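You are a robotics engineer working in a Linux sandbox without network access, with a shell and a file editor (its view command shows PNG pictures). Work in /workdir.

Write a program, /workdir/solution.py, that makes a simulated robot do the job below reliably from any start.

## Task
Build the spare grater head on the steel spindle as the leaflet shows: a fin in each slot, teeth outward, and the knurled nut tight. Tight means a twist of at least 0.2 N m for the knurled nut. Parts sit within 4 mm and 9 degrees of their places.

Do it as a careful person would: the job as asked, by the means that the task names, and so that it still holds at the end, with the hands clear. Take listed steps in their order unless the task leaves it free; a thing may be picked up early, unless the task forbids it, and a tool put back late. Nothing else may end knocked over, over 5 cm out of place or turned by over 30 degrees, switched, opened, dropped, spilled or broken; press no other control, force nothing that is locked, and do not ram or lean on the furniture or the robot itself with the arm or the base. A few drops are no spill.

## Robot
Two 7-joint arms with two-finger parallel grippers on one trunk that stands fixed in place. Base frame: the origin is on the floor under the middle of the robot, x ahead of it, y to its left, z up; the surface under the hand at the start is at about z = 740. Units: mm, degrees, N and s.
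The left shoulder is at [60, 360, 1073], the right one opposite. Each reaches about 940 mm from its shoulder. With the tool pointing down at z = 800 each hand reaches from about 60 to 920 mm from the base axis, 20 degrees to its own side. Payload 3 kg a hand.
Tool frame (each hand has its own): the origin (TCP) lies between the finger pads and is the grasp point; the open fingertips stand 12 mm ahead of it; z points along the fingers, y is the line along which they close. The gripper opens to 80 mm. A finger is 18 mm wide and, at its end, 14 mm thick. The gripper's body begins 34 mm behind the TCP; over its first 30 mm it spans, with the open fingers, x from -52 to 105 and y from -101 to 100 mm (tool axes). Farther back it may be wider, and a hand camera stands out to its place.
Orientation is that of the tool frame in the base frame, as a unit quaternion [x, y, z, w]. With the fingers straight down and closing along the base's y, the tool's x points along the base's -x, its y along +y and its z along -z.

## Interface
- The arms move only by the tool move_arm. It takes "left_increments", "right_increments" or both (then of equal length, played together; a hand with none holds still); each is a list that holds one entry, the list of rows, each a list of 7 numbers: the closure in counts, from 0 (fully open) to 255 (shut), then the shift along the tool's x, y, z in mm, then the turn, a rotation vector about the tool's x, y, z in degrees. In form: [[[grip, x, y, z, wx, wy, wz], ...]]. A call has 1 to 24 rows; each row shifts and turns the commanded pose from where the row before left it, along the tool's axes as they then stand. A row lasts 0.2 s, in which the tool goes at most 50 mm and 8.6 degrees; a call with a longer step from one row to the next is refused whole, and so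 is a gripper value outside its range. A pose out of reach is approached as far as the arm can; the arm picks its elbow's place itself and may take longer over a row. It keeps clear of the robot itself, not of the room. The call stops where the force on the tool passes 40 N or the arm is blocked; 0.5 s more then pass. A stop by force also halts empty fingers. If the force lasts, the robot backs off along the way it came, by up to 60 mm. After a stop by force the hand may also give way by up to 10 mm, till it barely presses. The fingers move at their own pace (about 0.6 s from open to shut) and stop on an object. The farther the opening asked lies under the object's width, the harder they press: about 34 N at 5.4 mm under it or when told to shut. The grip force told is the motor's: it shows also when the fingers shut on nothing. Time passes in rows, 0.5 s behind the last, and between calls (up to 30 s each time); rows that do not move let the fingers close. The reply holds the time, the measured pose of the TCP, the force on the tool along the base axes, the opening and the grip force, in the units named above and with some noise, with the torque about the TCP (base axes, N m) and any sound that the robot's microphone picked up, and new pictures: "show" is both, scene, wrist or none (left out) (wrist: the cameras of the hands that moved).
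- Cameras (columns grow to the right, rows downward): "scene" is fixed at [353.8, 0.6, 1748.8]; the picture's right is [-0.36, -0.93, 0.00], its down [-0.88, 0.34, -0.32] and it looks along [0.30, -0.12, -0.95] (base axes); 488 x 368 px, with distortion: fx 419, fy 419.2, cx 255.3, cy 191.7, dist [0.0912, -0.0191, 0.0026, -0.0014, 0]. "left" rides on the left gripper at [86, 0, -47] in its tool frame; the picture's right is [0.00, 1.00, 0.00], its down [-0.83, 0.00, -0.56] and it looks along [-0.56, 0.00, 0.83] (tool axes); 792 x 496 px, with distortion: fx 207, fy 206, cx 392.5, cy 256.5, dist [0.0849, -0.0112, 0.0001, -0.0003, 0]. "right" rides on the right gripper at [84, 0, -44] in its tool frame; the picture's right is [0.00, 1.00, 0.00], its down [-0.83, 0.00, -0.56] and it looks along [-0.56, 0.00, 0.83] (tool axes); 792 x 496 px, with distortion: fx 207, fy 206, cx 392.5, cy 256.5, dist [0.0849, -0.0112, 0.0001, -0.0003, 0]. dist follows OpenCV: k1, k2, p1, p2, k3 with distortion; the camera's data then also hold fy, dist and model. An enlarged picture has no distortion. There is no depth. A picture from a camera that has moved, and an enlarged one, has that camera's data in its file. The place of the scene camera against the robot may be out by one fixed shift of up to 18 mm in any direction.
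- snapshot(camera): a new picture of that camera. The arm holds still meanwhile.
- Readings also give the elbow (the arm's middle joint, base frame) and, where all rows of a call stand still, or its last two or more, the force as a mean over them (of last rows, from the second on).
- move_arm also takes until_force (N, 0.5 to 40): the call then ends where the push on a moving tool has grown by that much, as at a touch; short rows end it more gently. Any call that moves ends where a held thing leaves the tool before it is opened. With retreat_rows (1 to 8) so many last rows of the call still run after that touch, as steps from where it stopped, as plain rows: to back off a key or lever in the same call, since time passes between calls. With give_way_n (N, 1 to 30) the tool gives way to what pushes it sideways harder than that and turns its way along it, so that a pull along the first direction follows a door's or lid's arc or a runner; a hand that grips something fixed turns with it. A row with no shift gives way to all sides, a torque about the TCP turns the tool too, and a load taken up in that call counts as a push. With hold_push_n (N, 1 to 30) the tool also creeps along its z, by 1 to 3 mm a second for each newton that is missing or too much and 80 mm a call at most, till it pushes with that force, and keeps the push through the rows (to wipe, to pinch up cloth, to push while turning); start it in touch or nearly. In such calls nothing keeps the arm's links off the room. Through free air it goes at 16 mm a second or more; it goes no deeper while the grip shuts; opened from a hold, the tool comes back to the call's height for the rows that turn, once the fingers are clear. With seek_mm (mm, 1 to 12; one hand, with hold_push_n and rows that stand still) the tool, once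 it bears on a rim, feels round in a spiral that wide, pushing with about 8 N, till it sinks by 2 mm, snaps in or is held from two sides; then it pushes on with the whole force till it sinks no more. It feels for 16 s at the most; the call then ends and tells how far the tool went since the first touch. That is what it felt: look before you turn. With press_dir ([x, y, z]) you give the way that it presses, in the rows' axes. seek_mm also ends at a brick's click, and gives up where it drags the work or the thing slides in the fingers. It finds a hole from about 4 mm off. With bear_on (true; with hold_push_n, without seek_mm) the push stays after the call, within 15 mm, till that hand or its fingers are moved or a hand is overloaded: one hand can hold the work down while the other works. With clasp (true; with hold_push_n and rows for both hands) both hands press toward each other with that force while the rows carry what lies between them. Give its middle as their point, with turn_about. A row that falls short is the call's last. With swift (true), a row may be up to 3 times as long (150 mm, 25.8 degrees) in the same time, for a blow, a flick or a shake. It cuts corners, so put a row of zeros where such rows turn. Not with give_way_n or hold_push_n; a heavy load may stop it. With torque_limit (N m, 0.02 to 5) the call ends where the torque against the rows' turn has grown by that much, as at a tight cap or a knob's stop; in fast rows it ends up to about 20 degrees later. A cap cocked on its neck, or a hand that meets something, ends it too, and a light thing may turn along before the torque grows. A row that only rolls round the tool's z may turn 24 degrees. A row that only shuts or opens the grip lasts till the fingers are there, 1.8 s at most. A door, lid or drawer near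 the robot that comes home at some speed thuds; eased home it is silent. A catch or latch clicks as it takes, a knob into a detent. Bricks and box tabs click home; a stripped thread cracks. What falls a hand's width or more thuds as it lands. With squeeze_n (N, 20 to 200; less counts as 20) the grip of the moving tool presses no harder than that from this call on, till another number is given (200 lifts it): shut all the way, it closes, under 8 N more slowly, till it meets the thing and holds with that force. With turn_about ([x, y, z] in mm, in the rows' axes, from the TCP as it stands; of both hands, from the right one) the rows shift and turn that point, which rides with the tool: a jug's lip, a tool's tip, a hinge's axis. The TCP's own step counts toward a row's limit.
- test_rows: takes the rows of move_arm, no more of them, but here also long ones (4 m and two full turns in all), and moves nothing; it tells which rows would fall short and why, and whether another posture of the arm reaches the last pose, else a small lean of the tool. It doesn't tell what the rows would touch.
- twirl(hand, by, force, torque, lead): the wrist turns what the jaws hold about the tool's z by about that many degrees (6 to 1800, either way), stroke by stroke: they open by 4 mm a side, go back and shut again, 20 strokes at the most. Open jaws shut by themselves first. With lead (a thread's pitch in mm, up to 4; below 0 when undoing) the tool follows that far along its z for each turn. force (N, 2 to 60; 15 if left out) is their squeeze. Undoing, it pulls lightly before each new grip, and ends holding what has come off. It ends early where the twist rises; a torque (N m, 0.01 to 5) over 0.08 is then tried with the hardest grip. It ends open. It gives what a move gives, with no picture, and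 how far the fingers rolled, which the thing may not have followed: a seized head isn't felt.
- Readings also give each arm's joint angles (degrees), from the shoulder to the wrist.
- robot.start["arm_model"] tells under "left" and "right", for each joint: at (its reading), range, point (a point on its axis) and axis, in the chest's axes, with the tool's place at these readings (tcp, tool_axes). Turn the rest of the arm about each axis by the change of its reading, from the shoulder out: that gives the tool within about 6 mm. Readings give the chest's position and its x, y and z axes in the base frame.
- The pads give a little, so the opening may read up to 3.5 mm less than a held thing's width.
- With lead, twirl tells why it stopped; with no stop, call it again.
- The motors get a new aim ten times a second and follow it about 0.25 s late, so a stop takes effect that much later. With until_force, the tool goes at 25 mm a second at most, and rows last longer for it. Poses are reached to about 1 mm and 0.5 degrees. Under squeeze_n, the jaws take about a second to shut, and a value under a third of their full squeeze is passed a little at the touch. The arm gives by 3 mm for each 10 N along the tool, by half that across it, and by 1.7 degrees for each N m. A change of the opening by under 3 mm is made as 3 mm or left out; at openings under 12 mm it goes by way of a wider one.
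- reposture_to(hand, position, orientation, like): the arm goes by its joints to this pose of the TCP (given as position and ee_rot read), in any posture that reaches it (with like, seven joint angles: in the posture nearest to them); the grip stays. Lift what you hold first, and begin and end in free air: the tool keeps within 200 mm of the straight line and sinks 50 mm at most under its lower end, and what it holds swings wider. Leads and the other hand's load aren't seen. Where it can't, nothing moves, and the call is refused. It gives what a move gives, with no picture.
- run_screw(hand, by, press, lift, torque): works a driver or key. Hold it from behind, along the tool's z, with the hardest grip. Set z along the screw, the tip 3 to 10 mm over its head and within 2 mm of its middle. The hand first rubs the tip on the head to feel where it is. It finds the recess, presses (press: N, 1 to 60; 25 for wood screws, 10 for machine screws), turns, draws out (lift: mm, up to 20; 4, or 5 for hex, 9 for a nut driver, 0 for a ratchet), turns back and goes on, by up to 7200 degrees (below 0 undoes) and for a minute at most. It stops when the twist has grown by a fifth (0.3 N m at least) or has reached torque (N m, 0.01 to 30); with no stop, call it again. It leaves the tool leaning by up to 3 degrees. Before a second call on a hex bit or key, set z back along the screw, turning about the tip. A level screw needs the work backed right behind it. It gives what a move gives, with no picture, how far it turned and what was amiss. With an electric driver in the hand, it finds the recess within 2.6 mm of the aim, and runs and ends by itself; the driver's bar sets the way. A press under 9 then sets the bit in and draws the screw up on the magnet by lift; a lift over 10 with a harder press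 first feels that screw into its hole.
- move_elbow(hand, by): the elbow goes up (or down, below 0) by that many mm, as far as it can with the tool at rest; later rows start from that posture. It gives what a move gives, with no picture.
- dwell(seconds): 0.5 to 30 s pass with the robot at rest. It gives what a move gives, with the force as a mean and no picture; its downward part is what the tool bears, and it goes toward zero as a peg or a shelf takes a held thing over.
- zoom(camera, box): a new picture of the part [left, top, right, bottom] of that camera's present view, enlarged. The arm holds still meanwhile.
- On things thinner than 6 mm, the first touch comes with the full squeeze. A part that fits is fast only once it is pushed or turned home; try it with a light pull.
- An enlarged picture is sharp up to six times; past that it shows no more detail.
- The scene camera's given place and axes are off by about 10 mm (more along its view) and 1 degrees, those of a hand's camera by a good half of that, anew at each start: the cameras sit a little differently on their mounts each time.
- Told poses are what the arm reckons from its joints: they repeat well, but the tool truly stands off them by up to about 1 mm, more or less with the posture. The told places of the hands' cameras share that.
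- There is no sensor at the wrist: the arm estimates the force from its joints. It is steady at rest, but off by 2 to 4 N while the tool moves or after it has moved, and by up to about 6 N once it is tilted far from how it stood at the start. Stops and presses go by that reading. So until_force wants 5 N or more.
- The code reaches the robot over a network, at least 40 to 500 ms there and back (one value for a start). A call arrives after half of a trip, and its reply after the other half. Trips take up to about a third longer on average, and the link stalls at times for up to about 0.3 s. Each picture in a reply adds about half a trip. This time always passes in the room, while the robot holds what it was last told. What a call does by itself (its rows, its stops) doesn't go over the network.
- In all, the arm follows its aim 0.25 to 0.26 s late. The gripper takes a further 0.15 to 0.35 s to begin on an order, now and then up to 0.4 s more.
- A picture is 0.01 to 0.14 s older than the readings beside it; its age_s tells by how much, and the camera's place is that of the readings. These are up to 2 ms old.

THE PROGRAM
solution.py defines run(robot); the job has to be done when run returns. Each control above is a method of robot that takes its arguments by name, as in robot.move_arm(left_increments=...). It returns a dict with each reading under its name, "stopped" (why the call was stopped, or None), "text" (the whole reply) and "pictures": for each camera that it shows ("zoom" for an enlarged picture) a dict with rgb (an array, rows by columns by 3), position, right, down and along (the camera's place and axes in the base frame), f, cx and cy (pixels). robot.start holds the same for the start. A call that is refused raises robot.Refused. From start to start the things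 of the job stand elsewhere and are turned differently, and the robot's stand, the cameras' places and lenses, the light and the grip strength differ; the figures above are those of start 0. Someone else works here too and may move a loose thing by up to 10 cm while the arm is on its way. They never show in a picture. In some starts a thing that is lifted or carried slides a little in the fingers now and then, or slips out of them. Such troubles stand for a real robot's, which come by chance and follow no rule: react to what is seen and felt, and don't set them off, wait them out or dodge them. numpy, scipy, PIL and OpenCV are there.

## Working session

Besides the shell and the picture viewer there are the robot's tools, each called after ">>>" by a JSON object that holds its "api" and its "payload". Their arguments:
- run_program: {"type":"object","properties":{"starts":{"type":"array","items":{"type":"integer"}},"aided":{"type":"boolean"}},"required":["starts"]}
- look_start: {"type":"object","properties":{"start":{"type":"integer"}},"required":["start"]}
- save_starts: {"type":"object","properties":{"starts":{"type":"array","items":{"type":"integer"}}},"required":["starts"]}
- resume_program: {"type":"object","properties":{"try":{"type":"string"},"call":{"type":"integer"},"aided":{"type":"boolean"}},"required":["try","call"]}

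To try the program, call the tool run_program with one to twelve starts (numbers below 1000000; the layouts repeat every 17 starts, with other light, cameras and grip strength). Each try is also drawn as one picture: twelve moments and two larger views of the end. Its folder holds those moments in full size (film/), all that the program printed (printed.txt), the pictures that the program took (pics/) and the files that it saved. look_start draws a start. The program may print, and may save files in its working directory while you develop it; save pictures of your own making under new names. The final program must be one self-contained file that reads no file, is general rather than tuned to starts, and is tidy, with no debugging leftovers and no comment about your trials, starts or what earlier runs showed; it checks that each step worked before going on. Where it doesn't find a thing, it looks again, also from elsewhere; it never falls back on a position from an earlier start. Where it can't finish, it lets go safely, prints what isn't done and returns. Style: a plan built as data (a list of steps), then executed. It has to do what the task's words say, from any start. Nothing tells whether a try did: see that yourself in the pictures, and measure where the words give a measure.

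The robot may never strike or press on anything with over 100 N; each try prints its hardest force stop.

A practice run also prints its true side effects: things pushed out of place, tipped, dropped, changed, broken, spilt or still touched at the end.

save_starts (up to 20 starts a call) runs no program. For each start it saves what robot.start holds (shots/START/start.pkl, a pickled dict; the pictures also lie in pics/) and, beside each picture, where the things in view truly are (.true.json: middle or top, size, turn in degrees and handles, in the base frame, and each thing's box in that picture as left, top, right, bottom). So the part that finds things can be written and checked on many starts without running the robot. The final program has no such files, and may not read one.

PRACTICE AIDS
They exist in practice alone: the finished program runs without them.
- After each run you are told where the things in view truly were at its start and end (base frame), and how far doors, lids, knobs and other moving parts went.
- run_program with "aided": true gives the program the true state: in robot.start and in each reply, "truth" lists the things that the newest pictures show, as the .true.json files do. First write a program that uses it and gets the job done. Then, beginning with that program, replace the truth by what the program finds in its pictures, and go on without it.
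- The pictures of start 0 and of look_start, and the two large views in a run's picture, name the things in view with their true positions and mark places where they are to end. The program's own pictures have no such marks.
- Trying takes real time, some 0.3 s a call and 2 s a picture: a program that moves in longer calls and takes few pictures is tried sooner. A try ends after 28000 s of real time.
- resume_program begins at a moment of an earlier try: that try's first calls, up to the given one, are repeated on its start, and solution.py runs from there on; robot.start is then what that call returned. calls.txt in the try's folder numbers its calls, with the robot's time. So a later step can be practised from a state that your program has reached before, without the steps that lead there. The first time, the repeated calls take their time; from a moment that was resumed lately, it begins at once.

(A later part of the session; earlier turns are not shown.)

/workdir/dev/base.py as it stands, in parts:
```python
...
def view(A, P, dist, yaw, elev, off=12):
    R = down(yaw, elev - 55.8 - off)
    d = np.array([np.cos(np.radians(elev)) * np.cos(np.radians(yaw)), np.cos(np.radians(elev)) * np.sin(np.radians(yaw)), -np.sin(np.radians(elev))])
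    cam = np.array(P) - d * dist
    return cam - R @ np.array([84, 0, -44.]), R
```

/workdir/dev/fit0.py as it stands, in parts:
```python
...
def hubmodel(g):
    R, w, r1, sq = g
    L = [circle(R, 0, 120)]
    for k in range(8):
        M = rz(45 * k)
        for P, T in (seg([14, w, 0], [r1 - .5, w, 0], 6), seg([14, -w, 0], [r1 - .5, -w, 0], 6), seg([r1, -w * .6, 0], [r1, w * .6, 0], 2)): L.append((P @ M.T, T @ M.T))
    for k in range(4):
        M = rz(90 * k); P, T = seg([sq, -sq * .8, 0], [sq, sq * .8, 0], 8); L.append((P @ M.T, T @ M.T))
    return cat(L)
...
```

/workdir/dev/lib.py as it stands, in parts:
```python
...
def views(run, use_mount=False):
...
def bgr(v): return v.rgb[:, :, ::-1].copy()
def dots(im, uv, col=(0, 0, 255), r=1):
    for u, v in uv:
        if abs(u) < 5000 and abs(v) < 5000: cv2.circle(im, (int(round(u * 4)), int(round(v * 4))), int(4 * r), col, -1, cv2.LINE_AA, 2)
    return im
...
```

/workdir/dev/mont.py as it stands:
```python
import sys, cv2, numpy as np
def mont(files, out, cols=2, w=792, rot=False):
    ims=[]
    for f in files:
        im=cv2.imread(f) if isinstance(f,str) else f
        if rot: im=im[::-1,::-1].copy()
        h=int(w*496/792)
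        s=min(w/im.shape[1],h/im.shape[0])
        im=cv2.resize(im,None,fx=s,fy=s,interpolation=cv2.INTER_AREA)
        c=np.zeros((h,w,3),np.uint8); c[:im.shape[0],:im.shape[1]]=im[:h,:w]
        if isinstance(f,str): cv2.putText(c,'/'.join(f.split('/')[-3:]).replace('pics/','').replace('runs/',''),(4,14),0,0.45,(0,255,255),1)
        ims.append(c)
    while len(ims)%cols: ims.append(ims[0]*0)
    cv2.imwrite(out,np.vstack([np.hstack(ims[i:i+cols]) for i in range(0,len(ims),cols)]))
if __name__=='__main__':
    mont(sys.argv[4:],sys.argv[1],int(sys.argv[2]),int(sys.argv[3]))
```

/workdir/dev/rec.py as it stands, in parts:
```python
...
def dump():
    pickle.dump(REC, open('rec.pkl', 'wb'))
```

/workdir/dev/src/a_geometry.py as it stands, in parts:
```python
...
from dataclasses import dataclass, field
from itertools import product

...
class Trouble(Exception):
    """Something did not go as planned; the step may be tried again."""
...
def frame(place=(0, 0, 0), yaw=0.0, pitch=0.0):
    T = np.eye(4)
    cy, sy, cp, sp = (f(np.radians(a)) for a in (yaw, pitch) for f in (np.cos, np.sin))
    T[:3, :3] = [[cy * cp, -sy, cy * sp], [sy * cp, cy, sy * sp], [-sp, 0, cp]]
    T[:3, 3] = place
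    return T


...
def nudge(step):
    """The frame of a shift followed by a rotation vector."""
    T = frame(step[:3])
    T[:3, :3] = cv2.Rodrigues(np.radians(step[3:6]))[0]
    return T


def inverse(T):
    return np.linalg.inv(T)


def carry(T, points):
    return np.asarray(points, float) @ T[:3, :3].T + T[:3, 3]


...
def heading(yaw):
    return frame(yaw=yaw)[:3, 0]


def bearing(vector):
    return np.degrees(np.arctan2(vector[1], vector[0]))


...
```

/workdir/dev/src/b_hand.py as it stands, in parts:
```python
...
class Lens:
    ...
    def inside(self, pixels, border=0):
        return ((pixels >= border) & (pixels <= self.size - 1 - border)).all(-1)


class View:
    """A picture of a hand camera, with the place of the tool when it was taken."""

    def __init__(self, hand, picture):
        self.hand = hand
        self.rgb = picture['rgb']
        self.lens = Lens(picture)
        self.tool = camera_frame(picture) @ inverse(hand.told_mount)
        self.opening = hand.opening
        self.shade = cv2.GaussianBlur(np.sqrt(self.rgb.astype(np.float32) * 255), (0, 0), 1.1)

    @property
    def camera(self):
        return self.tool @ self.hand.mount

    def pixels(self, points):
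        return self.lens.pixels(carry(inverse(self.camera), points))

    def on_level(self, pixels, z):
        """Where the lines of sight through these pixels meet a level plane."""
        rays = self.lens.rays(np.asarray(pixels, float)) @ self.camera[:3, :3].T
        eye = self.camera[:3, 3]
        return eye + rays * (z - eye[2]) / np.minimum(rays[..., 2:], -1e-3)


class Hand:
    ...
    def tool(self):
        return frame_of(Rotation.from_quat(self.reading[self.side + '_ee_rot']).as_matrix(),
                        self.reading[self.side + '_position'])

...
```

```bash
cd /workdir; cat > dev/src/c_shapes.py <<'EOF'
# ---------------------------------------------------------------- shapes
# A shape gives the edges that an eye sees of it: rows of a point and the edge's direction.

def line(a, b, spacing=1.5):
    a, b = np.array(a, float), np.array(b, float)
    count = max(2, int(np.linalg.norm(b - a) / spacing))
    points = a + (np.arange(count)[:, None] + 0.5) / count * (b - a)
    return np.hstack([points, np.tile((b - a) / np.linalg.norm(b - a), (count, 1))])


def ring(radius, z):
    a = np.linspace(0, 2 * np.pi, int(18 + 3 * radius), endpoint=False)
    return np.stack([radius * np.cos(a), radius * np.sin(a), z + 0 * a, -np.sin(a), np.cos(a), 0 * a], 1)


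def path(corners, spacing=1.5):
    return np.vstack([line(a, b, spacing) for a, b in zip(corners, corners[1:])])


def rectangle(half_x, half_y, z, spacing=1.5):
    return path([(i * half_x, j * half_y, z) for i, j in ((1, 1), (-1, 1), (-1, -1), (1, -1), (1, 1))], spacing)


def moved(T, edges):
    return np.hstack([carry(T, edges[:, :3]), edges[:, 3:] @ T[:3, :3].T])


class Turned:
    """A body of revolution about z: its (radius, z) profile from the bottom up, and further edges."""

    def __init__(self, profile, *marks):
        self.profile = np.array(profile, float)
        self.marks = marks
        self.radius, self.height = self.profile.max(0)

    def flanks(self, eye):
        for (r0, z0), (r1, z1) in zip(self.profile, self.profile[1:]):
            if z1 - z0 > 2:
                cosine = (r0 + (r1 - r0) / (z1 - z0) * (eye[2] - z0)) / np.hypot(*eye[:2])
                for side in (-1, 1) if abs(cosine) < 1 else ():
                    out = heading(bearing(eye) + side * np.degrees(np.arccos(cosine)))
                    yield line(r0 * out + [0, 0, z0], r1 * out + [0, 0, z1])

    def edges(self, eye):
        edges = np.vstack([*(ring(r, z) for r, z in self.profile), *self.flanks(eye), *self.marks])
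        sight = eye - edges[:, :3]
        steps = np.arange(1.0, 90.0, 1.5)[:, None, None]
        x, y, z = (edges[:, :3] + steps * sight / np.linalg.norm(sight, axis=1, keepdims=True)).T
        radius = np.interp(z, self.profile[:, 1], self.profile[:, 0], left=0, right=0)
        return edges[~(np.hypot(x, y) < radius - 0.15).any(1)]


class Flat:
    """A shape whose edges are the same from wherever it is seen."""

    def __init__(self, *marks):
        self.marks = np.vstack(marks)

    def edges(self, eye):
        return self.marks


def pads(opening, g=(9, 9, -6, 12, -9)):
    """The sharp edges of both finger pads, in the tool frame."""
    thick, front, top, tip, back = g
    inner, outer = opening / 2 + 2.5, opening / 2 + thick
    corners = np.array([(back, inner, top), (back, outer, top), (front, outer, top), (front, outer, tip), (front, inner, tip)])
    return Flat(*(path(corners * [1, side, 1], 0.8) for side in (-1, 1)))


def stand(g=(40, 12, 14, 45, 12, 64, 68)):
    half, top, socket, mouth, collar, under, over = g
    return Turned([(socket, top), (socket, mouth), (4.5, mouth + .01), (4.5, under - .01), (collar, under), (collar, over)], rectangle(half, half, top, 3))


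EOF
cat > dev/src/d_fit.py <<'EOF'
# ---------------------------------------------------------------- fitting shapes to pictures

class Sight:
    """The edges of a shape as one picture should show them, and the edges found near them."""

    def __init__(self, view, shape, seen_as):
        self.view = view
        edges = shape.edges(inverse(seen_as)[:3, 3])
        points = carry(seen_as, edges[:, :3])
        pixels = view.lens.pixels(points)
        along = view.lens.pixels(carry(seen_as, edges[:, :3] + 0.1 * edges[:, 3:])) - pixels
        shown = view.lens.inside(pixels, 4)
        if not getattr(shape, 'on_fingers', False):
            shown &= ~behind_fingers(view, points)
        self.points, self.pixels = edges[shown, :3], pixels[shown]
        self.along = along[shown] / np.linalg.norm(along[shown], axis=1, keepdims=True)
        self.across = self.along[:, ::-1] * [1, -1]
        if len(self.points) < 12:
            raise Trouble('a thing is out of view')

    def hunt(self, reach):
        """The shift of the whole outline, up to so many pixels, that lies best on edges; and how well."""
        tensor = self.view.edge_tensor
        steps = np.arange(-(reach // 2), reach // 2 + 1, dtype=int)
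        every = slice(None, None, len(self.points) // 200 + 1)
        u, v = np.rint(self.pixels[every] / 2).astype(int).T
        nx, ny = self.across[every].T
        rows = np.clip(v + steps[:, None, None], 0, tensor.shape[0] - 1)
        columns = np.clip(u + steps[None, :, None], 0, tensor.shape[1] - 1)
        weights = np.stack([nx * nx - ny * ny, 2 * nx * ny], 1).astype(np.float32)
        score = np.einsum('abnk,nk->ab', tensor[rows, columns], weights) / len(u)
        row, column = np.unravel_index(score.argmax(), score.shape)
        return 2.0 * np.array([steps[column], steps[row]]), score.max()

    def match(self, reach, shift=0.0):
        """Finds the sharpest edge across each point, rather a near one than a far one."""
        offsets = np.arange(-reach - 2, reach + 2.1, 0.5)
        grid = (self.pixels + shift)[:, None] + offsets[:, None] * self.across[:, None]
        strips = [(grid + t * self.along[:, None]).astype(np.float32) for t in (-2, 0, 2)]
        profile = np.mean([cv2.remap(self.view.shade, g, None, cv2.INTER_LINEAR, borderMode=cv2.BORDER_REPLICATE)
                           for g in strips], 0)
        slope = np.linalg.norm(profile[:, 4:] - profile[:, :-4], axis=2)
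        peak = (slope[:, 1:-1] >= slope[:, :-2]) & (slope[:, 1:-1] >= slope[:, 2:])
        best = (slope[:, 1:-1] * peak * np.exp(-0.5 * (offsets[3:-3] / reach) ** 2)).argmax(1)
        each = np.arange(len(best))
        before, at, after = (slope[each, best + k] for k in range(3))
        fine = np.clip(0.25 * (before - after) / np.minimum(before - 2 * at + after, -1e-6), -0.5, 0.5)
        self.found = self.pixels + shift + (offsets[best + 3] + fine)[:, None] * self.across
        self.weight = peak[each, best] * np.clip((at - 2) / 8, 0, 1)

    def misses(self, seen_as):
        return ((self.view.lens.pixels(carry(seen_as, self.points)) - self.found) * self.across).sum(1)


def behind_fingers(view, points):
    """Which points of the camera frame the fingers or the gripper's body hide."""
    eye, points = view.hand.mount[:3, 3], carry(view.hand.mount, points)
    hidden = np.zeros(len(points), bool)
    for x in (20, 10, 5, 0, -5, -10):
        share = (eye[0] - x) / np.maximum(eye[0] - points[:, 0], 1e-6)
        _, y, z = (eye + share[:, None] * (points - eye)).T
        out = abs(y) - view.opening / 2
        finger = (x < 15) & (z < 12.6) & (out > -0.4) & (out < 15.5 + np.clip(-6 - z, 0, 13))
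        hidden |= (share < 1) & (finger | (z < -33) & (abs(y) < 106))
    return hidden


def fit(scene, start, spread, hunt=0, reaches=(8, 5, 3)):
    """Adjusts numbers till the shapes of a scene lie on the edges of their pictures.

    scene(numbers) lists (view, shape, the shape's frame in the camera frame); spread tells how far
    each number may be from its start.  Gives the numbers and the least share of edges found.
    """
    start, spread = np.array(start, float), np.array(spread, float)
    numbers = start
    for stage, reach in enumerate(reaches):
        sights = [Sight(*entry) for entry in scene(numbers)]
        for sight in sights:
            sight.match(reach, sight.hunt(hunt)[0] if hunt and not stage else 0.0)

        def residuals(scaled):
            misses = np.concatenate([s.weight * s.misses(entry[2]) for s, entry in zip(sights, scene(start + scaled * spread))])
            soft = reach / 4 if stage else 10.0
            return np.r_[np.sign(misses) * soft * np.sqrt(np.log1p((misses / soft) ** 2)) / 2, scaled]

        numbers = start + spread * least_squares(residuals, (numbers - start) / spread, max_nfev=25, xtol=1e-4).x
    shares = [np.mean((abs(s.misses(entry[2])) < 1.5) & (s.weight > 0.25)) for s, entry in zip(sights, scene(numbers))]
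    return numbers, min(shares)


EOF
python3 - <<'EOF'
s=open('/workdir/dev/src/b_hand.py').read()
s=s.replace('''    @property
    def camera(self):''','''    @cached_property
    def edge_tensor(self):
        """At half size: the edges' doubled angles as vectors, of length one where they are strong."""
        small = cv2.GaussianBlur(self.shade, (0, 0), 1.3)[::2, ::2]
        gy, gx = np.gradient(small, axis=(0, 1))
        tensor = np.stack([(gx * gx - gy * gy).sum(2), 2 * (gx * gy).sum(2)], 2)
        return tensor / ((gx * gx + gy * gy).sum(2, keepdims=True) + 30)

    @property
    def camera(self):''')
open('/workdir/dev/src/b_hand.py','w').write(s)
s=open('/workdir/dev/src/a_geometry.py').read()
s=s.replace("from itertools","from functools import cached_property\nfrom itertools")
open('/workdir/dev/src/a_geometry.py','w').write(s)
s=open('/workdir/dev/src/c_shapes.py').read()
s=s.replace("    return Flat(*(path(corners * [1, side, 1], 0.8) for side in (-1, 1)))","    shape = Flat(*(path(corners * [1, side, 1], 0.8) for side in (-1, 1)))\n    shape.on_fingers = True\n    return shape")
open('/workdir/dev/src/c_shapes.py','w').write(s)
EOF
cat > dev/t6.py <<'EOF'
from lib import *
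import time
ims=[]
for st in (0,1,2,3,4,5):
    V,H,T=views(f'runs/013_start{st}')
    for side in ('right','left'):
        h=H[side]; P=[v for v in V if v.hand is h and v.tag.startswith('pads')]
        t=time.time()
        sc=[np.mean([Sight(v,pads(v.opening),inverse(h.told_mount@nudge([0,0,d,0,0,0]))).hunt(50*v.lens.focal[0]//700)[1] for v in P[:1]]) for d in range(-27,28,3)]
        d=range(-27,28,3)[int(np.argmax(sc))]
        x,q=fit(lambda n:[(v,pads(v.opening),inverse(h.told_mount@nudge(n))) for v in P],[0,0,d,0,0,0],[4,4,5,.5,.5,.5],hunt=70)
        print(st,side,d,np.round(max(sc),2),x,round(q,2),round(time.time()-t,1),(h.told_mount@nudge(x))[:3,3])
        if st<3:
          for v in P:
            im=bgr(v); dots(im,Sight(v,pads(v.opening),inverse(h.told_mount@nudge(x))).pixels); ims.append(im[::-1,::-1])
mont([np.ascontiguousarray(i) for i in ims],'tmp/m.png',3,660)
EOF
export OMP_NUM_THREADS=1; python3 dev/t6.py
```

```text
0 right -18 0.69 [  0.16   1.11 -18.58  -0.12  -0.49  -0.  ] 0.23 0.4 [ 92.93   0.38 -60.39]
0 left -15 0.73 [ -2.12  -0.53 -14.27   0.05  -0.25  -0.  ] 0.24 0.5 [ 94.56  -2.13 -58.81]
1 right -6 0.71 [ 0.78  3.58 -4.89 -0.18 -0.08  0.59] 0.48 0.4 [ 85.7    0.38 -53.06]
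1 left -15 0.43 [  1.98  -3.23 -15.63   0.05   0.56   0.83] 0.28 0.4 [ 96.46   2.41 -58.78]
2 right 15 0.36 [ 1.74  0.07 14.4   0.27 -0.52 -0.06] 0.11 0.5 [ 77.72   2.42 -35.37]
2 left -3 0.73 [-2.    6.48 -2.26 -0.22 -0.41 -0.3 ] 0.42 0.4 [ 82.13  -2.73 -53.29]
3 right -9 0.43 [ 1.47  7.6  -7.19 -0.17  0.35 -0.1 ] 0.23 0.3 [ 83.84   1.84 -57.62]
3 left 6 0.65 [ 2.65  5.52  6.02 -0.14  0.02 -0.31] 0.42 0.3 [ 78.46   1.86 -45.61]
4 right -9 0.57 [-4.14  0.81 -7.83 -0.01 -0.72 -0.39] 0.29 0.3 [ 89.34  -3.69 -53.93]
4 left 3 0.63 [-3.12  2.02  3.71  0.02  0.55  0.34] 0.45 0.4 [ 82.65  -3.22 -45.47]
5 right -12 0.68 [  1.14  -2.3  -12.27   0.11  -0.17   0.6 ] 0.45 0.4 [ 94.7    1.63 -55.75]
5 left -9 0.65 [ 3.97  7.72 -7.98 -0.26 -0.11  0.25] 0.31 0.4 [ 84.31   3.26 -58.45]
```

View /workdir/tmp/m.png

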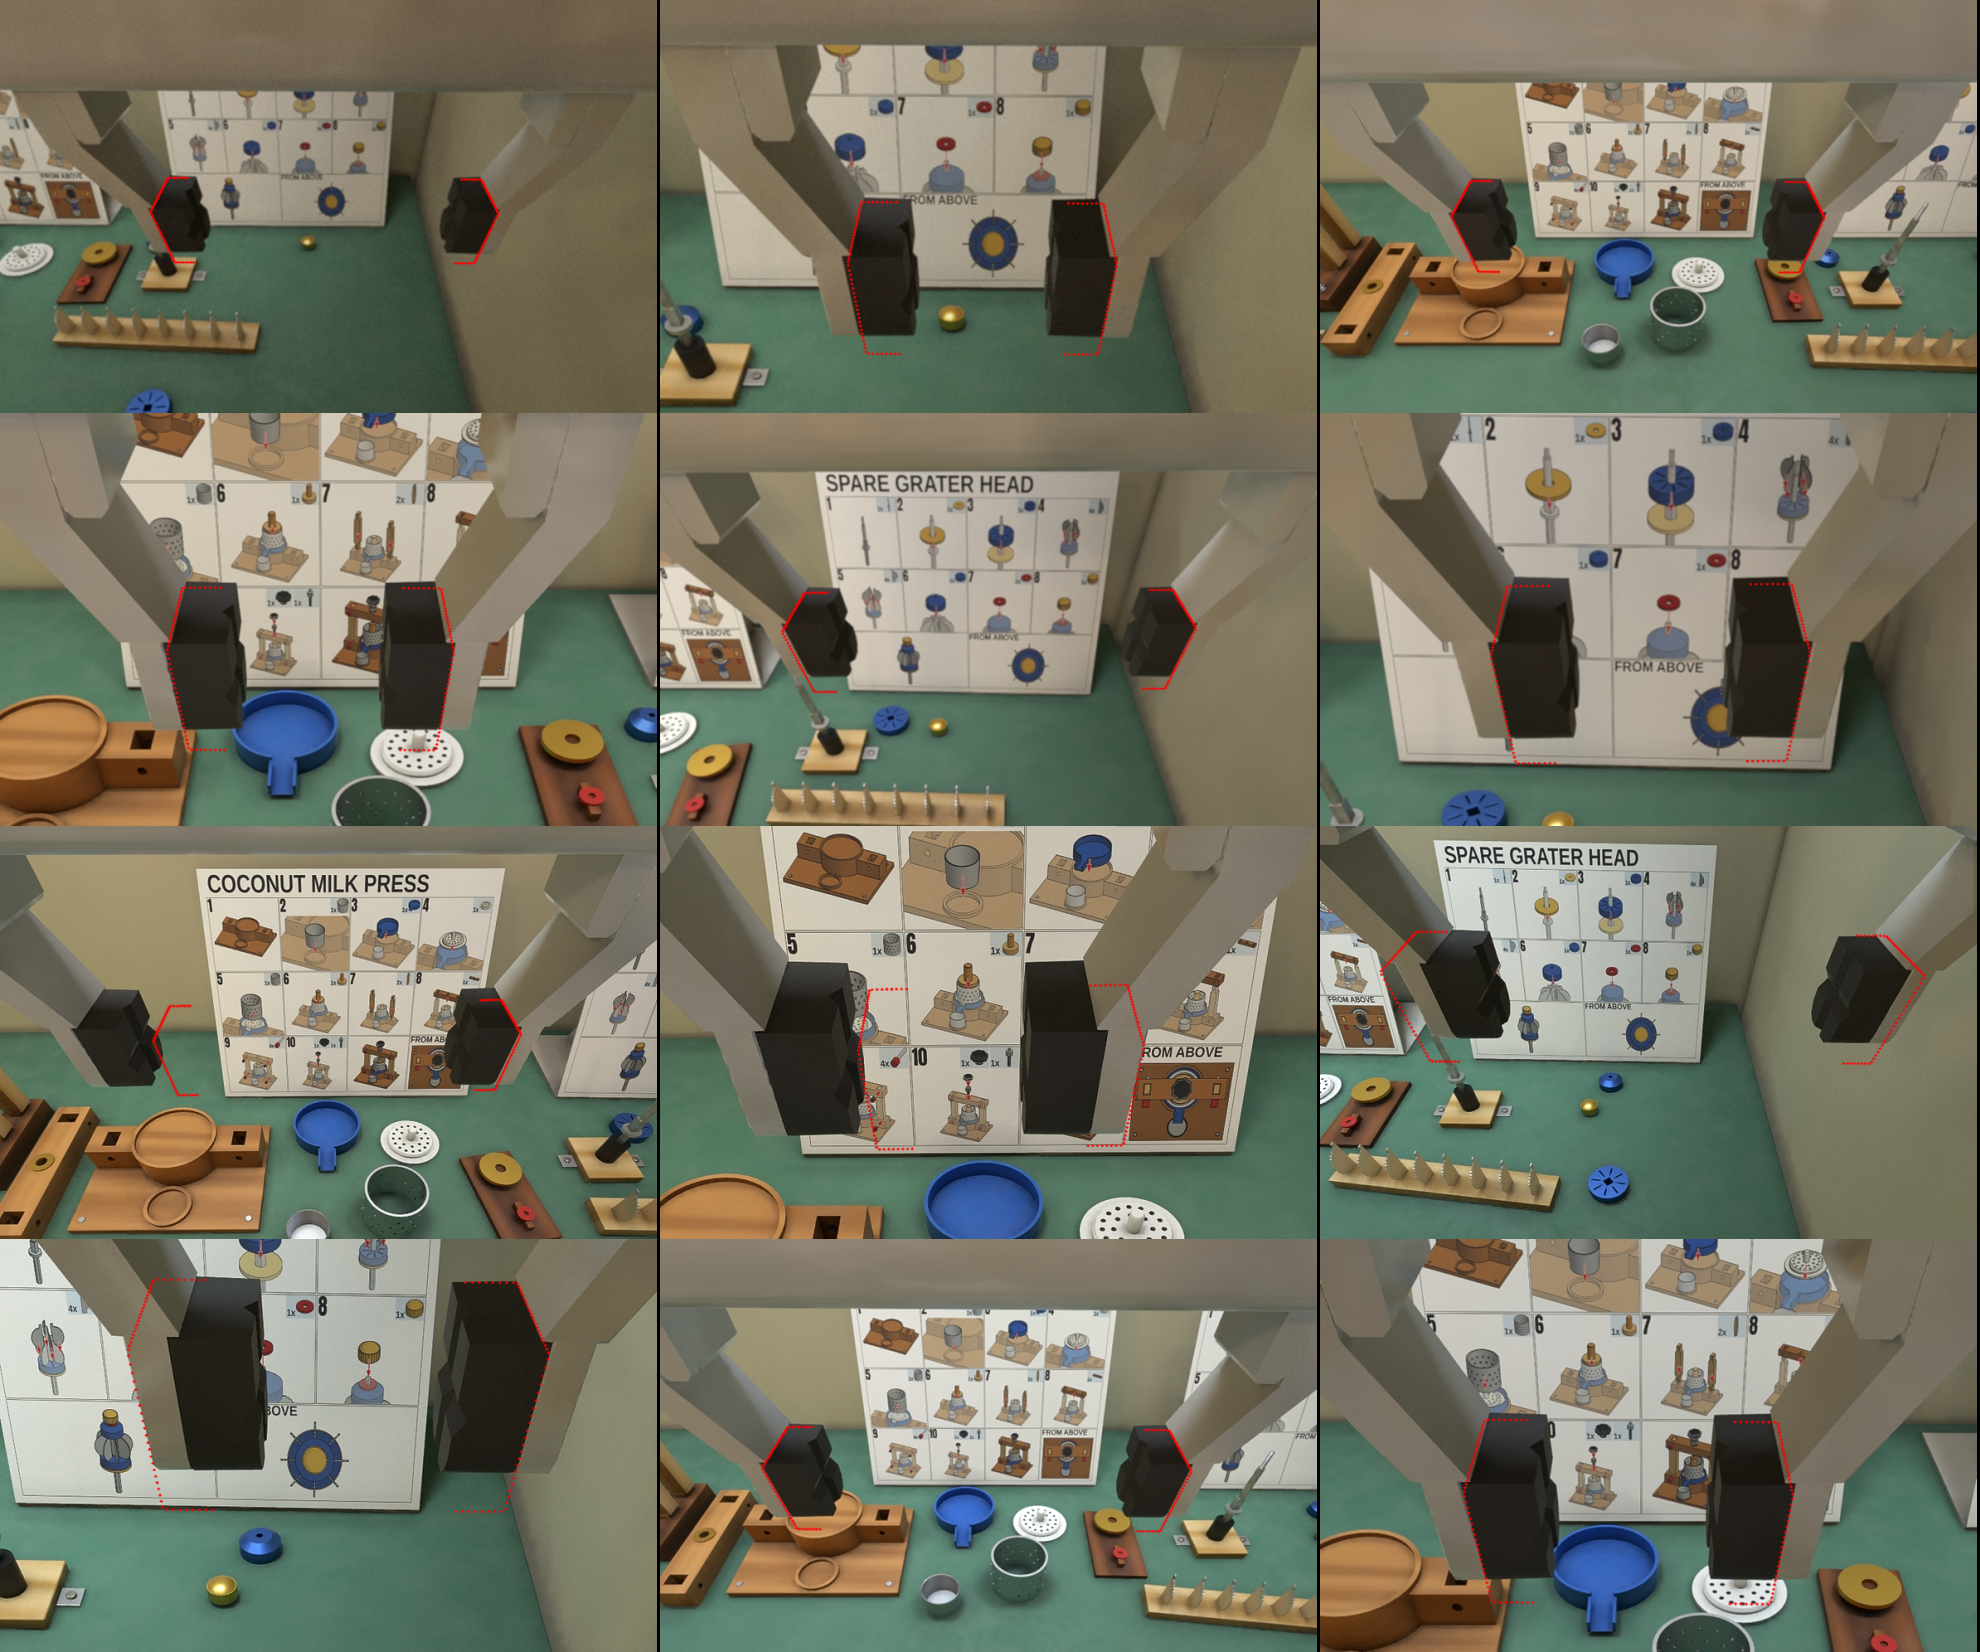

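```bash
cd /workdir; python3 - <<'EOF'
s=open('/workdir/dev/src/c_shapes.py').read()
a=s.index("def pads("); b=s.index("def stand(")
s=s[:a]+'''def pads(opening, g=(9.2, 9, -6, 8.5, -10, 8.3)):
    """The sharp edges of both finger pads, in the tool frame."""
    thick, front, top, tip, back, thin = g
    edges = np.vstack([line((back, 2.5, top), (back, 7.5, top), 0.5), line((back + 2, thin, top), (front - 2, thin, top)),
                       line((front, thick, top + 1), (front, thick, tip - 1), 0.8), line((front, 7.5, tip), (front, 2.5, tip), 0.5)])
    edges[:, 1] += opening / 2
    shape = Flat(edges, edges * [1, -1, 1, 1, -1, 1])
    shape.on_fingers = True
    return shape


'''+s[b:]
open('/workdir/dev/src/c_shapes.py','w').write(s)
EOF
cat > dev/t6.py <<'EOF'
from lib import *
import time
ims=[]; G=[]; out={}
for st in (0,1,2,3,4,5,6,7,8,10,11,12):
    V,H,T=views(f'runs/013_start{st}')
    C=np.array(T['steel spindle']['centre']); C[2]=740
    for side in ('right','left'):
        h=H[side]; P=[v for v in V if v.hand is h and v.tag.startswith('pads')]; F=[v for v in V if v.hand is h and v.tag=='foot']
        t=time.time(); D=np.arange(-33,34,3)
        res=[Sight(P[0],pads(80),inverse(h.told_mount@nudge([0,0,d,0,0,0]))).hunt(110) for d in D]
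        sc=np.array([r[1] for r in res]); k=sc.argmax(); d=D[k]
        x,q=fit(lambda n:[(v,pads(v.opening),inverse(h.told_mount@nudge(n))) for v in P[:1]],[0,0,d,0,0,0],[6,6,4,.3,.3,.3],hunt=110)
        x,q=fit(lambda n:[(v,pads(v.opening),inverse(h.told_mount@nudge(n))) for v in P],x,[6,6,4,.4,.4,.4],hunt=20)
        h.mount=h.told_mount@nudge(x)
        def scene(n):
            M=h.told_mount@nudge(n[:6])
            return [(v,pads(v.opening),inverse(M)) for v in P]+[(v,stand(),inverse(v.tool@M)@frame(n[6:9]+n[10+3*i:13+3*i],n[9])) for i,v in enumerate(F)]
        y,q2=fit(scene,np.r_[x,C,0,np.zeros(12)],np.r_[3,3,3,.7,.7,.7,5,5,3,3,np.full(12,.4)],hunt=40)
        print(st,side,d,'%.2f %.2f'%(sc.max(),sc[abs(D-d)>6].max()),x,round(q,2),'|',y[:6],y[6:9]-C,y[9:10],round(q2,2),round(time.time()-t,1))
        out[st,side]=y
        if st in(1,2):
          for e in scene(y)[1:4]:
            im=bgr(e[0]); dots(im,Sight(*e).pixels); ims.append(im[::-1,::-1])
pickle.dump(out,open('tmp/cal.pkl','wb'))
mont([np.ascontiguousarray(i) for i in ims],'tmp/m.png',3,660)
EOF
export OMP_NUM_THREADS=1; python3 dev/t6.py
```

```text
0 right -18 0.95 0.55 [ -1.23   0.42 -18.    -0.32   0.05  -0.19] 0.78 | [ -1.46   0.49 -18.26  -0.24   0.15  -0.25] [ 0.88 -0.04 -1.  ] [-0.09] 0.64 3.0
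0 left -15 0.92 0.52 [ -2.91  -1.84 -13.82  -0.39   0.1   -0.02] 0.87 | [ -2.62  -0.92 -14.62   0.2   -0.07   0.03] [0.36 0.01 0.02] [0.07] 0.64 2.8
1 right -6 0.88 0.51 [ 0.2   1.95 -4.87 -0.56  0.1   0.12] 0.83 | [ 0.3   2.05 -5.34 -0.43  0.07  0.1 ] [ 0.72 -0.65 -0.88] [-0.18] 0.63 3.1
1 left 0 0.78 0.51 [-6.58  2.17  0.88 -0.28  0.01  0.27] 0.79 | [-6.16  2.86  0.42  0.2  -0.23  0.32] [ 1.59 -0.23  0.47] [0.02] 0.65 2.1
2 right 9 0.70 0.48 [ 3.85 -4.41  7.    0.69 -0.39 -0.49] 0.53 | [ 3.26 -5.74  7.11  0.07 -0.14 -0.72] [-0.1   0.09 -1.23] [0.1] 0.51 2.8
2 left -3 0.90 0.58 [-2.39  5.02 -2.27 -0.58 -0.16 -0.1 ] 0.82 | [-1.71  5.24 -2.47 -0.42 -0.57 -0.08] [ 1.34 -0.25  0.08] [0.12] 0.64 2.6
3 right -6 0.79 0.52 [ 2.32  6.99 -6.91 -0.37  0.11  0.21] 0.77 | [ 2.66  7.26 -7.18 -0.15 -0.08  0.22] [-0.44  1.44 -0.9 ] [0.03] 0.65 3.3
3 left 6 0.91 0.55 [ 2.83  4.19  6.22 -0.56 -0.13 -0.38] 0.63 | [ 3.11  4.8   5.09  0.07 -0.17 -0.34] [-0.28 -0.76 -0.46] [-0.15] 0.64 3.4
4 right -9 0.75 0.47 [-5.28  0.04 -7.27 -0.35 -0.26 -0.53] 0.86 | [-5.48  0.58 -7.82  0.03 -0.15 -0.58] [0.14 1.58 0.41] [0.18] 0.65 2.9
4 left 3 0.67 0.54 [-2.21  2.08  4.63 -0.4   0.27  0.24] 0.68 | [-1.54  2.04  4.11 -0.28 -0.06  0.39] [-0.3  -0.43 -0.32] [-0.05] 0.65 3.0
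5 right -12 0.95 0.49 [  0.19  -3.71 -12.36  -0.18   0.09  -0.13] 0.78 | [ -0.28  -3.04 -12.85   0.24   0.32  -0.22] [0.55 1.12 0.11] [0.07] 0.65 2.8
5 left -9 0.85 0.62 [ 3.86  6.81 -7.95 -0.41 -0.03  0.09] 0.74 | [ 4.48  6.52 -8.   -0.48 -0.43 -0.05] [-0.29 -0.1  -0.81] [0.03] 0.65 2.4
6 right 9 0.82 0.44 [ 7.19  1.45  7.78  0.23  0.24 -0.16] 0.67 | [ 6.76  0.91  7.82 -0.07  0.48 -0.33] [-0.07  0.05 -0.73] [-0.04] 0.65 2.6
6 left 3 0.88 0.49 [ 0.09 -0.95  2.39 -0.04  0.29  0.38] 0.78 | [-0.06 -1.91  2.91 -0.67  0.36  0.31] [ 0.95  0.13 -0.73] [0.2] 0.64 2.3
7 right 3 0.83 0.46 [-2.43  4.38  2.99 -0.54  0.05  0.39] 0.71 | [-2.97  4.28  2.77 -0.55  0.34  0.23] [-0.38  0.49 -1.85] [-0.11] 0.63 2.9
7 left 0 0.75 0.52 [-1.04  4.17 -1.04 -0.53  0.07  0.23] 0.78 | [-0.74  4.83 -1.56 -0.06 -0.12  0.2 ] [ 0.62 -0.81 -0.75] [-0.02] 0.64 2.8
8 right 6 0.95 0.40 [-2.32  4.17  6.3  -0.35 -0.15 -0.07] 0.61 | [-2.78  3.81  6.21 -0.52  0.14 -0.21] [-0.03  0.59 -0.2 ] [-0.12] 0.65 2.8
8 left 0 0.91 0.51 [ 1.74 -2.53  0.14 -0.1   0.05 -0.01] 0.7 | [ 2.99 -3.19  0.41 -0.5  -0.61  0.32] [ 0.93 -0.38 -0.36] [0.02] 0.64 2.3
10 right -12 0.80 0.53 [ -0.26   2.53 -12.79  -0.37   0.1    0.33] 0.96 | [ -0.23   2.86 -13.3   -0.06   0.14   0.46] [-0.16  1.   -0.12] [-0.03] 0.66 2.5
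10 left 12 0.80 0.50 [ 1.83 -0.97 12.38  0.47 -0.03 -0.39] 0.64 | [ 3.1  -2.14 12.9  -0.28 -0.75  0.09] [ 0.27 -0.75 -0.47] [-0.1] 0.52 2.5
11 right -6 0.80 0.44 [-0.65 -1.86 -4.95 -0.25 -0.1  -0.07] 0.78 | [-0.54 -2.48 -4.74 -0.61 -0.16 -0.06] [ 0.7  -0.02 -0.56] [-0.12] 0.66 2.5
11 left -3 0.81 0.59 [-4.38  1.07 -4.   -0.41  0.12  0.43] 0.9 | [-4.25  1.53 -4.68 -0.02  0.08  0.45] [-0.66 -0.13 -0.58] [0.11] 0.66 2.6
12 right 0 0.72 0.50 [ 1.94  0.9  -1.11 -0.28  0.07  0.33] 0.79 | [ 2.74  1.66 -1.81  0.28 -0.39  0.46] [ 1.04 -2.14 -0.63] [-0.32] 0.65 2.4
12 left 9 0.74 0.50 [-3.59 -2.98  7.28  0.52 -0.12 -0.09] 0.67 | [-3.1  -4.66  8.11 -0.53 -0.42  0.01] [1.74 0.25 0.39] [0.09] 0.56 2.0
```

View /workdir/tmp/m.png

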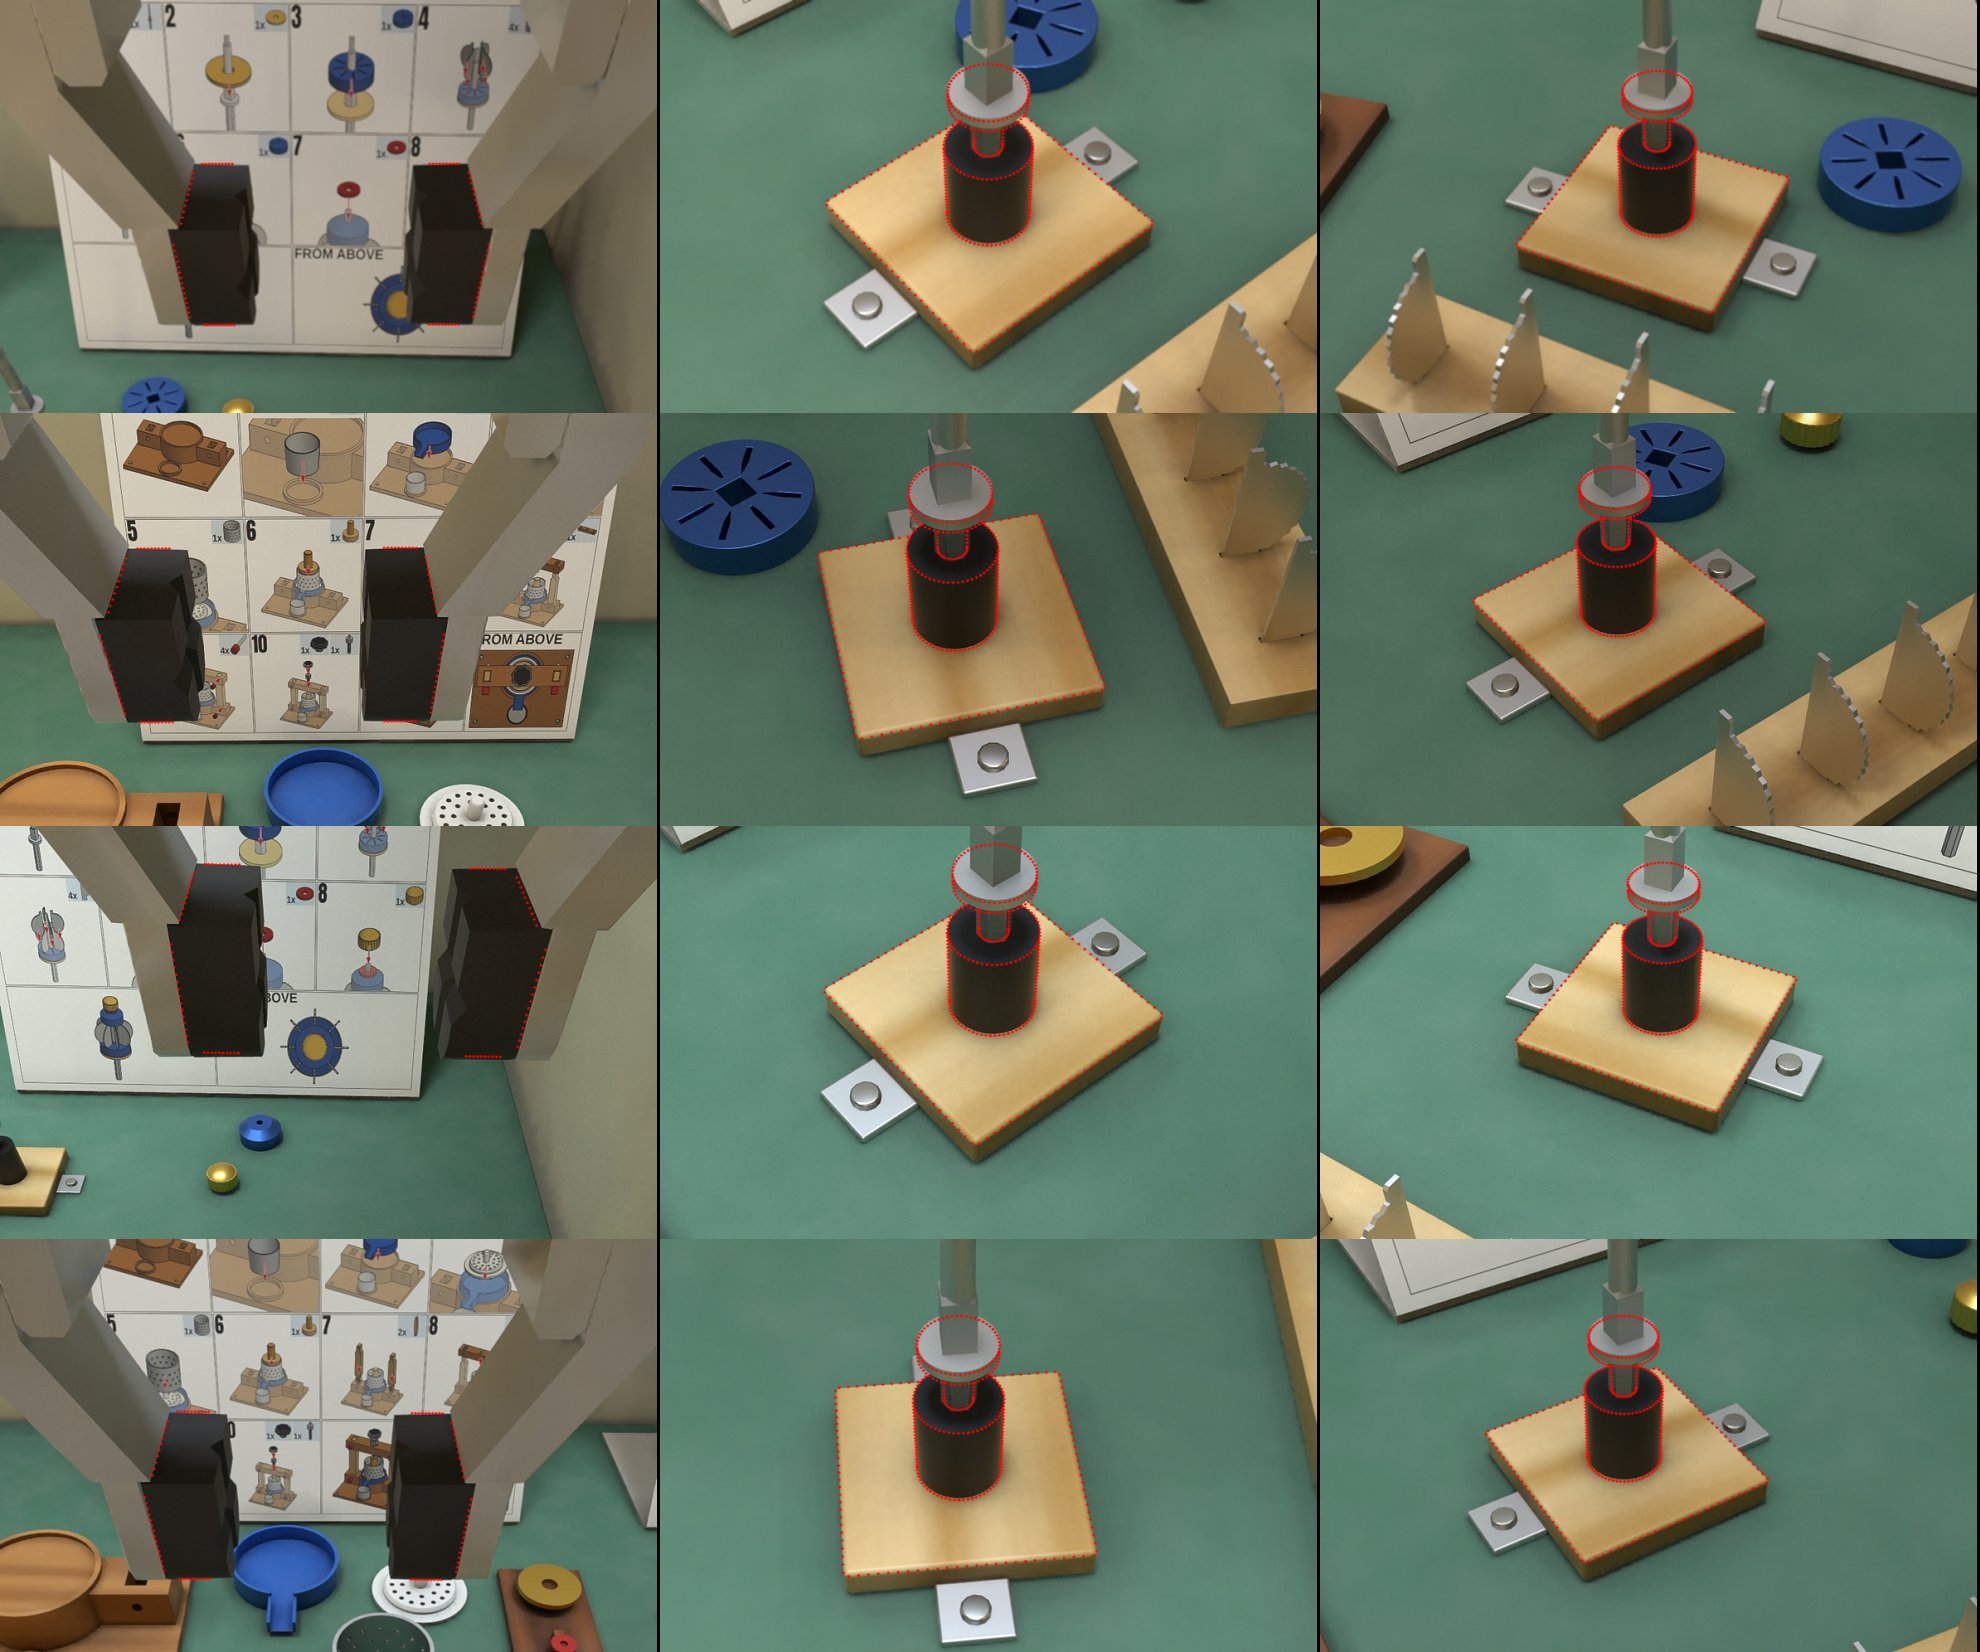

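```bash
cd /workdir; cat > dev/t7.py <<'EOF'
from lib import *
cal=pickle.load(open('tmp/cal.pkl','rb'))
gp=np.array([9.2,9,-6,8.5,-10,8.3]); gs=np.array([40,12,14,45,12,64,68.])
def dpad(P,w,g):
    x,y,z=P.T; s=np.sign(y); o=abs(y)-w/2; D=np.zeros((len(P),3,6))
    D[:,1,0]=s*(abs(o-g[0])<1e-6); D[:,0,1]=abs(x-g[1])<1e-6; D[:,2,2]=abs(z-g[2])<1e-6; D[:,2,3]=abs(z-g[3])<1e-6; D[:,0,4]=abs(x-g[4])<1e-6; D[:,1,5]=s*(abs(o-g[5])<1e-6)
    return D
def dst(P,g):
    x,y,z=P.T; r=np.hypot(x,y); D=np.zeros((len(P),3,7)); e=lambda a,b:abs(a-b)<1e-4
    D[:,0,0]=np.sign(x)*e(abs(x),g[0]); D[:,1,0]=np.sign(y)*e(abs(y),g[0]); D[:,2,1]=e(z,g[1])*(r>30)
    for k in (2,4): D[:,0,k]=x/r*e(r,g[k]); D[:,1,k]=y/r*e(r,g[k])
    for k in (3,5,6): D[:,2,k]=e(z,g[k])
    return D
data={}
for st in (0,1,2,3,4,5,6,7,8,10,11,12): data[st]=views(f'runs/013_start{st}')
for it in range(3):
    A=np.eye(13)/1.5**2; b=np.zeros(13); back=[]
    for (st,side),y in cal.items():
        V,H,T=data[st]; h=H[side]; C=np.array(T['steel spindle']['centre']); C[2]=740
        P=[v for v in V if v.hand is h and v.tag.startswith('pads')]; F=[v for v in V if v.hand is h and v.tag=='foot']
        h.mount=h.told_mount@nudge(y[:6])
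        def Ts(n):
            M=h.told_mount@nudge(n[:6])
            return [inverse(M)]*2+[inverse(v.tool@M)@frame(n[6:9]+n[10+3*i:13+3*i],n[9]) for i,v in enumerate(F)]
        sg=[Sight(v,pads(v.opening,gp) if i<2 else stand(gs),X) for i,(v,X) in enumerate(zip(P+F,Ts(y)))]
        for s in sg: s.match(4)
        D=[dpad(s.points,s.view.opening,gp) if i<2 else dst(s.points,gs) for i,s in enumerate(sg)]
        mu=np.r_[np.zeros(6),C,0,np.zeros(12)]; sp=np.r_[5,5,12,.4,.4,.4,.5,.5,.5,.3,np.full(12,.4)]
        def res(p):
            n=p[:22]; g=p[22:]
            return np.concatenate([s.weight*((s.view.lens.pixels(carry(X,s.points+d@(g[:6] if i<2 else g[6:])))-s.found)*s.across).sum(1) for i,(s,X,d) in enumerate(zip(sg,Ts(n),D))])
        p=np.r_[y,np.zeros(13)]; r=res(p); w=1/np.sqrt(1+(r/1.0)**2)/2
        J=np.stack([(res(p+1e-4*e)-r)/1e-4 for e in np.eye(35)],1)*w[:,None]; r=r*w
        Hh=J.T@J; gg=-J.T@r; Hh[:22,:22]+=np.diag(1/sp**2); gg[:22]+=(mu-y)/sp**2
        I=np.linalg.inv(Hh[:22,:22]); A+=Hh[22:,22:]-Hh[22:,:22]@I@Hh[:22,22:]; b+=gg[22:]-Hh[22:,:22]@I@gg[:22]; back.append(((st,side),I,gg[:22],Hh[:22,22:],C))
    dg=np.linalg.solve(A,b); gp+=dg[:6]; gs+=dg[6:]
    for k,I,g0,B,C in back: cal[k]=cal[k]+I@(g0-B@dg)
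    print(gp,gs,np.sqrt(np.diag(np.linalg.inv(A))))
Y=np.array([np.r_[cal[k][:6],cal[k][6:9]-C,cal[k][9:]] for k,_,_,_,C in back]); print(Y.mean(0)); print(Y.std(0))
pickle.dump(cal,open('tmp/cal2.pkl','wb'))
EOF
export OMP_NUM_THREADS=1; python3 dev/t7.py
```

```text
[ 9.38  8.79 -8.01  7.59 -7.8   7.98] [39.96 11.61 13.9  44.85 11.96 64.85 69.03] [0.02 0.18 0.24 0.23 0.24 0.04 0.03 0.04 0.01 0.04 0.01 0.07 0.06]
[ 9.41  8.83 -8.26  7.43 -7.66  7.98] [39.99 11.4  13.9  44.71 12.01 64.91 69.02] [0.02 0.18 0.23 0.23 0.19 0.03 0.03 0.04 0.01 0.04 0.01 0.05 0.05]
[ 9.42  8.83 -8.2   7.51 -7.63  7.98] [40.   11.22 13.89 44.56 12.01 64.78 68.89] [0.02 0.18 0.23 0.23 0.19 0.03 0.03 0.04 0.01 0.04 0.01 0.05 0.05]
[-0.2   2.1  -3.29  0.06 -0.1   0.03  0.   -0.01 -0.01  0.01  0.14 -0.13  0.11  0.02 -0.06 -0.21  0.1   0.13 -0.02 -0.26  0.06  0.11]
[3.17 3.45 7.9  0.3  0.29 0.3  0.47 0.53 0.38 0.09 0.32 0.25 0.19 0.14 0.13 0.21 0.25 0.37 0.23 0.2  0.27 0.16]
```

```bash
cd /workdir; python3 - <<'EOF'
s=open('/workdir/dev/src/c_shapes.py').read()
a=s.index("def pads(")
s=s[:a]+'''def pads(opening, g=(-7.63, -8.2, 7.98, -8.21, 8.83, 9.42, 8.84, 7.51)):
    """The sharp edges of both finger pads, in the tool frame."""
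    edges = np.vstack([line((g[0], 2.5, g[1]), (g[0], 7.5, g[1]), 0.5), line((-6, g[2], g[3]), (7, g[2], g[3])),
                       line((g[4], g[5], -7), (g[4], g[5], 6), 0.8), line((g[6], 7.5, g[7]), (g[6], 2.5, g[7]), 0.5)])
    edges[:, 1] += opening / 2
    shape = Flat(edges, edges * [1, -1, 1, 1, -1, 1])
    shape.on_fingers = True
    return shape


def stand(g=(40, 11.6, 13.9, 45, 12, 64.8, 69)):
    half, top, socket, mouth, collar, under, over = g
    return Turned([(socket, 12), (socket, mouth), (4.5, mouth + .01), (4.5, under - .01), (collar, under), (collar, over)], rectangle(half, half, top, 3))


'''
open('/workdir/dev/src/c_shapes.py','w').write(s)
s=open('/workdir/dev/t7.py').read()
s=s.replace("gp=np.array([9.2,9,-6,8.5,-10,8.3]); gs=np.array([40,12,14,45,12,64,68.])","gp=np.array([-7.63, -8.2, 7.98, -8.21, 8.83, 9.42, 8.84, 7.51]); gs=np.array([40, 11.6, 13.9, 45, 12, 64.8, 69])").replace("cal.pkl','rb'","cal2.pkl','rb'")
a=s.index("    x,y,z=P.T; s=np.sign(y)"); b=s.index("def dst")
s=s[:a]+"""    x,y,z=P.T; s=np.sign(y); o=abs(y)-w/2; D=np.zeros((len(P),3,8)); c=(x,o,z)
    for k,ax in enumerate((0,2,1,2,0,1,0,2)): D[:,ax,k]=(abs(c[ax]-g[k])<1e-7)*(s if ax==1 else 1)
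    return D
"""+s[b:]
s=s.replace("np.eye(13)","np.eye(15)").replace("zeros(13)","zeros(15)").replace("eye(35)","eye(37)").replace("g[:6] if i<2 else g[6:]","g[:8] if i<2 else g[8:]").replace("gp+=dg[:6]; gs+=dg[6:]","gp+=dg[:8]; gs+=dg[8:]").replace("range(3):","range(4):")
open('/workdir/dev/t7.py','w').write(s)
EOF
export OMP_NUM_THREADS=1; python3 dev/t7.py
```

```text
[-8.38 -7.36  8.01 -7.61  8.79  9.41  7.35  9.11] [39.95 11.13 13.89 44.38 12.   64.55 68.66] [0.34 0.26 0.03 0.23 0.18 0.02 0.35 0.32 0.03 0.04 0.01 0.04 0.01 0.05 0.05]
[-8.58 -7.2   8.02 -7.52  8.8   9.4   6.96  9.47] [39.95 11.04 13.89 44.31 12.   64.5  68.59] [0.33 0.25 0.03 0.22 0.17 0.02 0.34 0.31 0.03 0.03 0.01 0.04 0.01 0.05 0.05]
[-8.65 -7.09  8.02 -7.44  8.78  9.4   6.83  9.63] [39.94 11.01 13.89 44.28 12.   64.46 68.56] [0.33 0.25 0.03 0.22 0.17 0.02 0.34 0.31 0.03 0.03 0.01 0.04 0.01 0.05 0.05]
[-8.69 -7.03  8.02 -7.39  8.77  9.4   6.77  9.71] [39.94 11.   13.89 44.26 12.   64.44 68.54] [0.33 0.25 0.03 0.22 0.17 0.02 0.34 0.31 0.03 0.03 0.01 0.04 0.01 0.05 0.05]
[-0.2   1.71 -2.57  0.01 -0.09  0.03  0.01 -0.01 -0.01  0.01  0.12 -0.11  0.1   0.02 -0.06 -0.16  0.07  0.1  -0.03 -0.2   0.06  0.08]
[3.17 3.51 7.91 0.3  0.29 0.3  0.47 0.53 0.38 0.09 0.33 0.25 0.19 0.14 0.13 0.21 0.25 0.38 0.22 0.21 0.26 0.15]
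```

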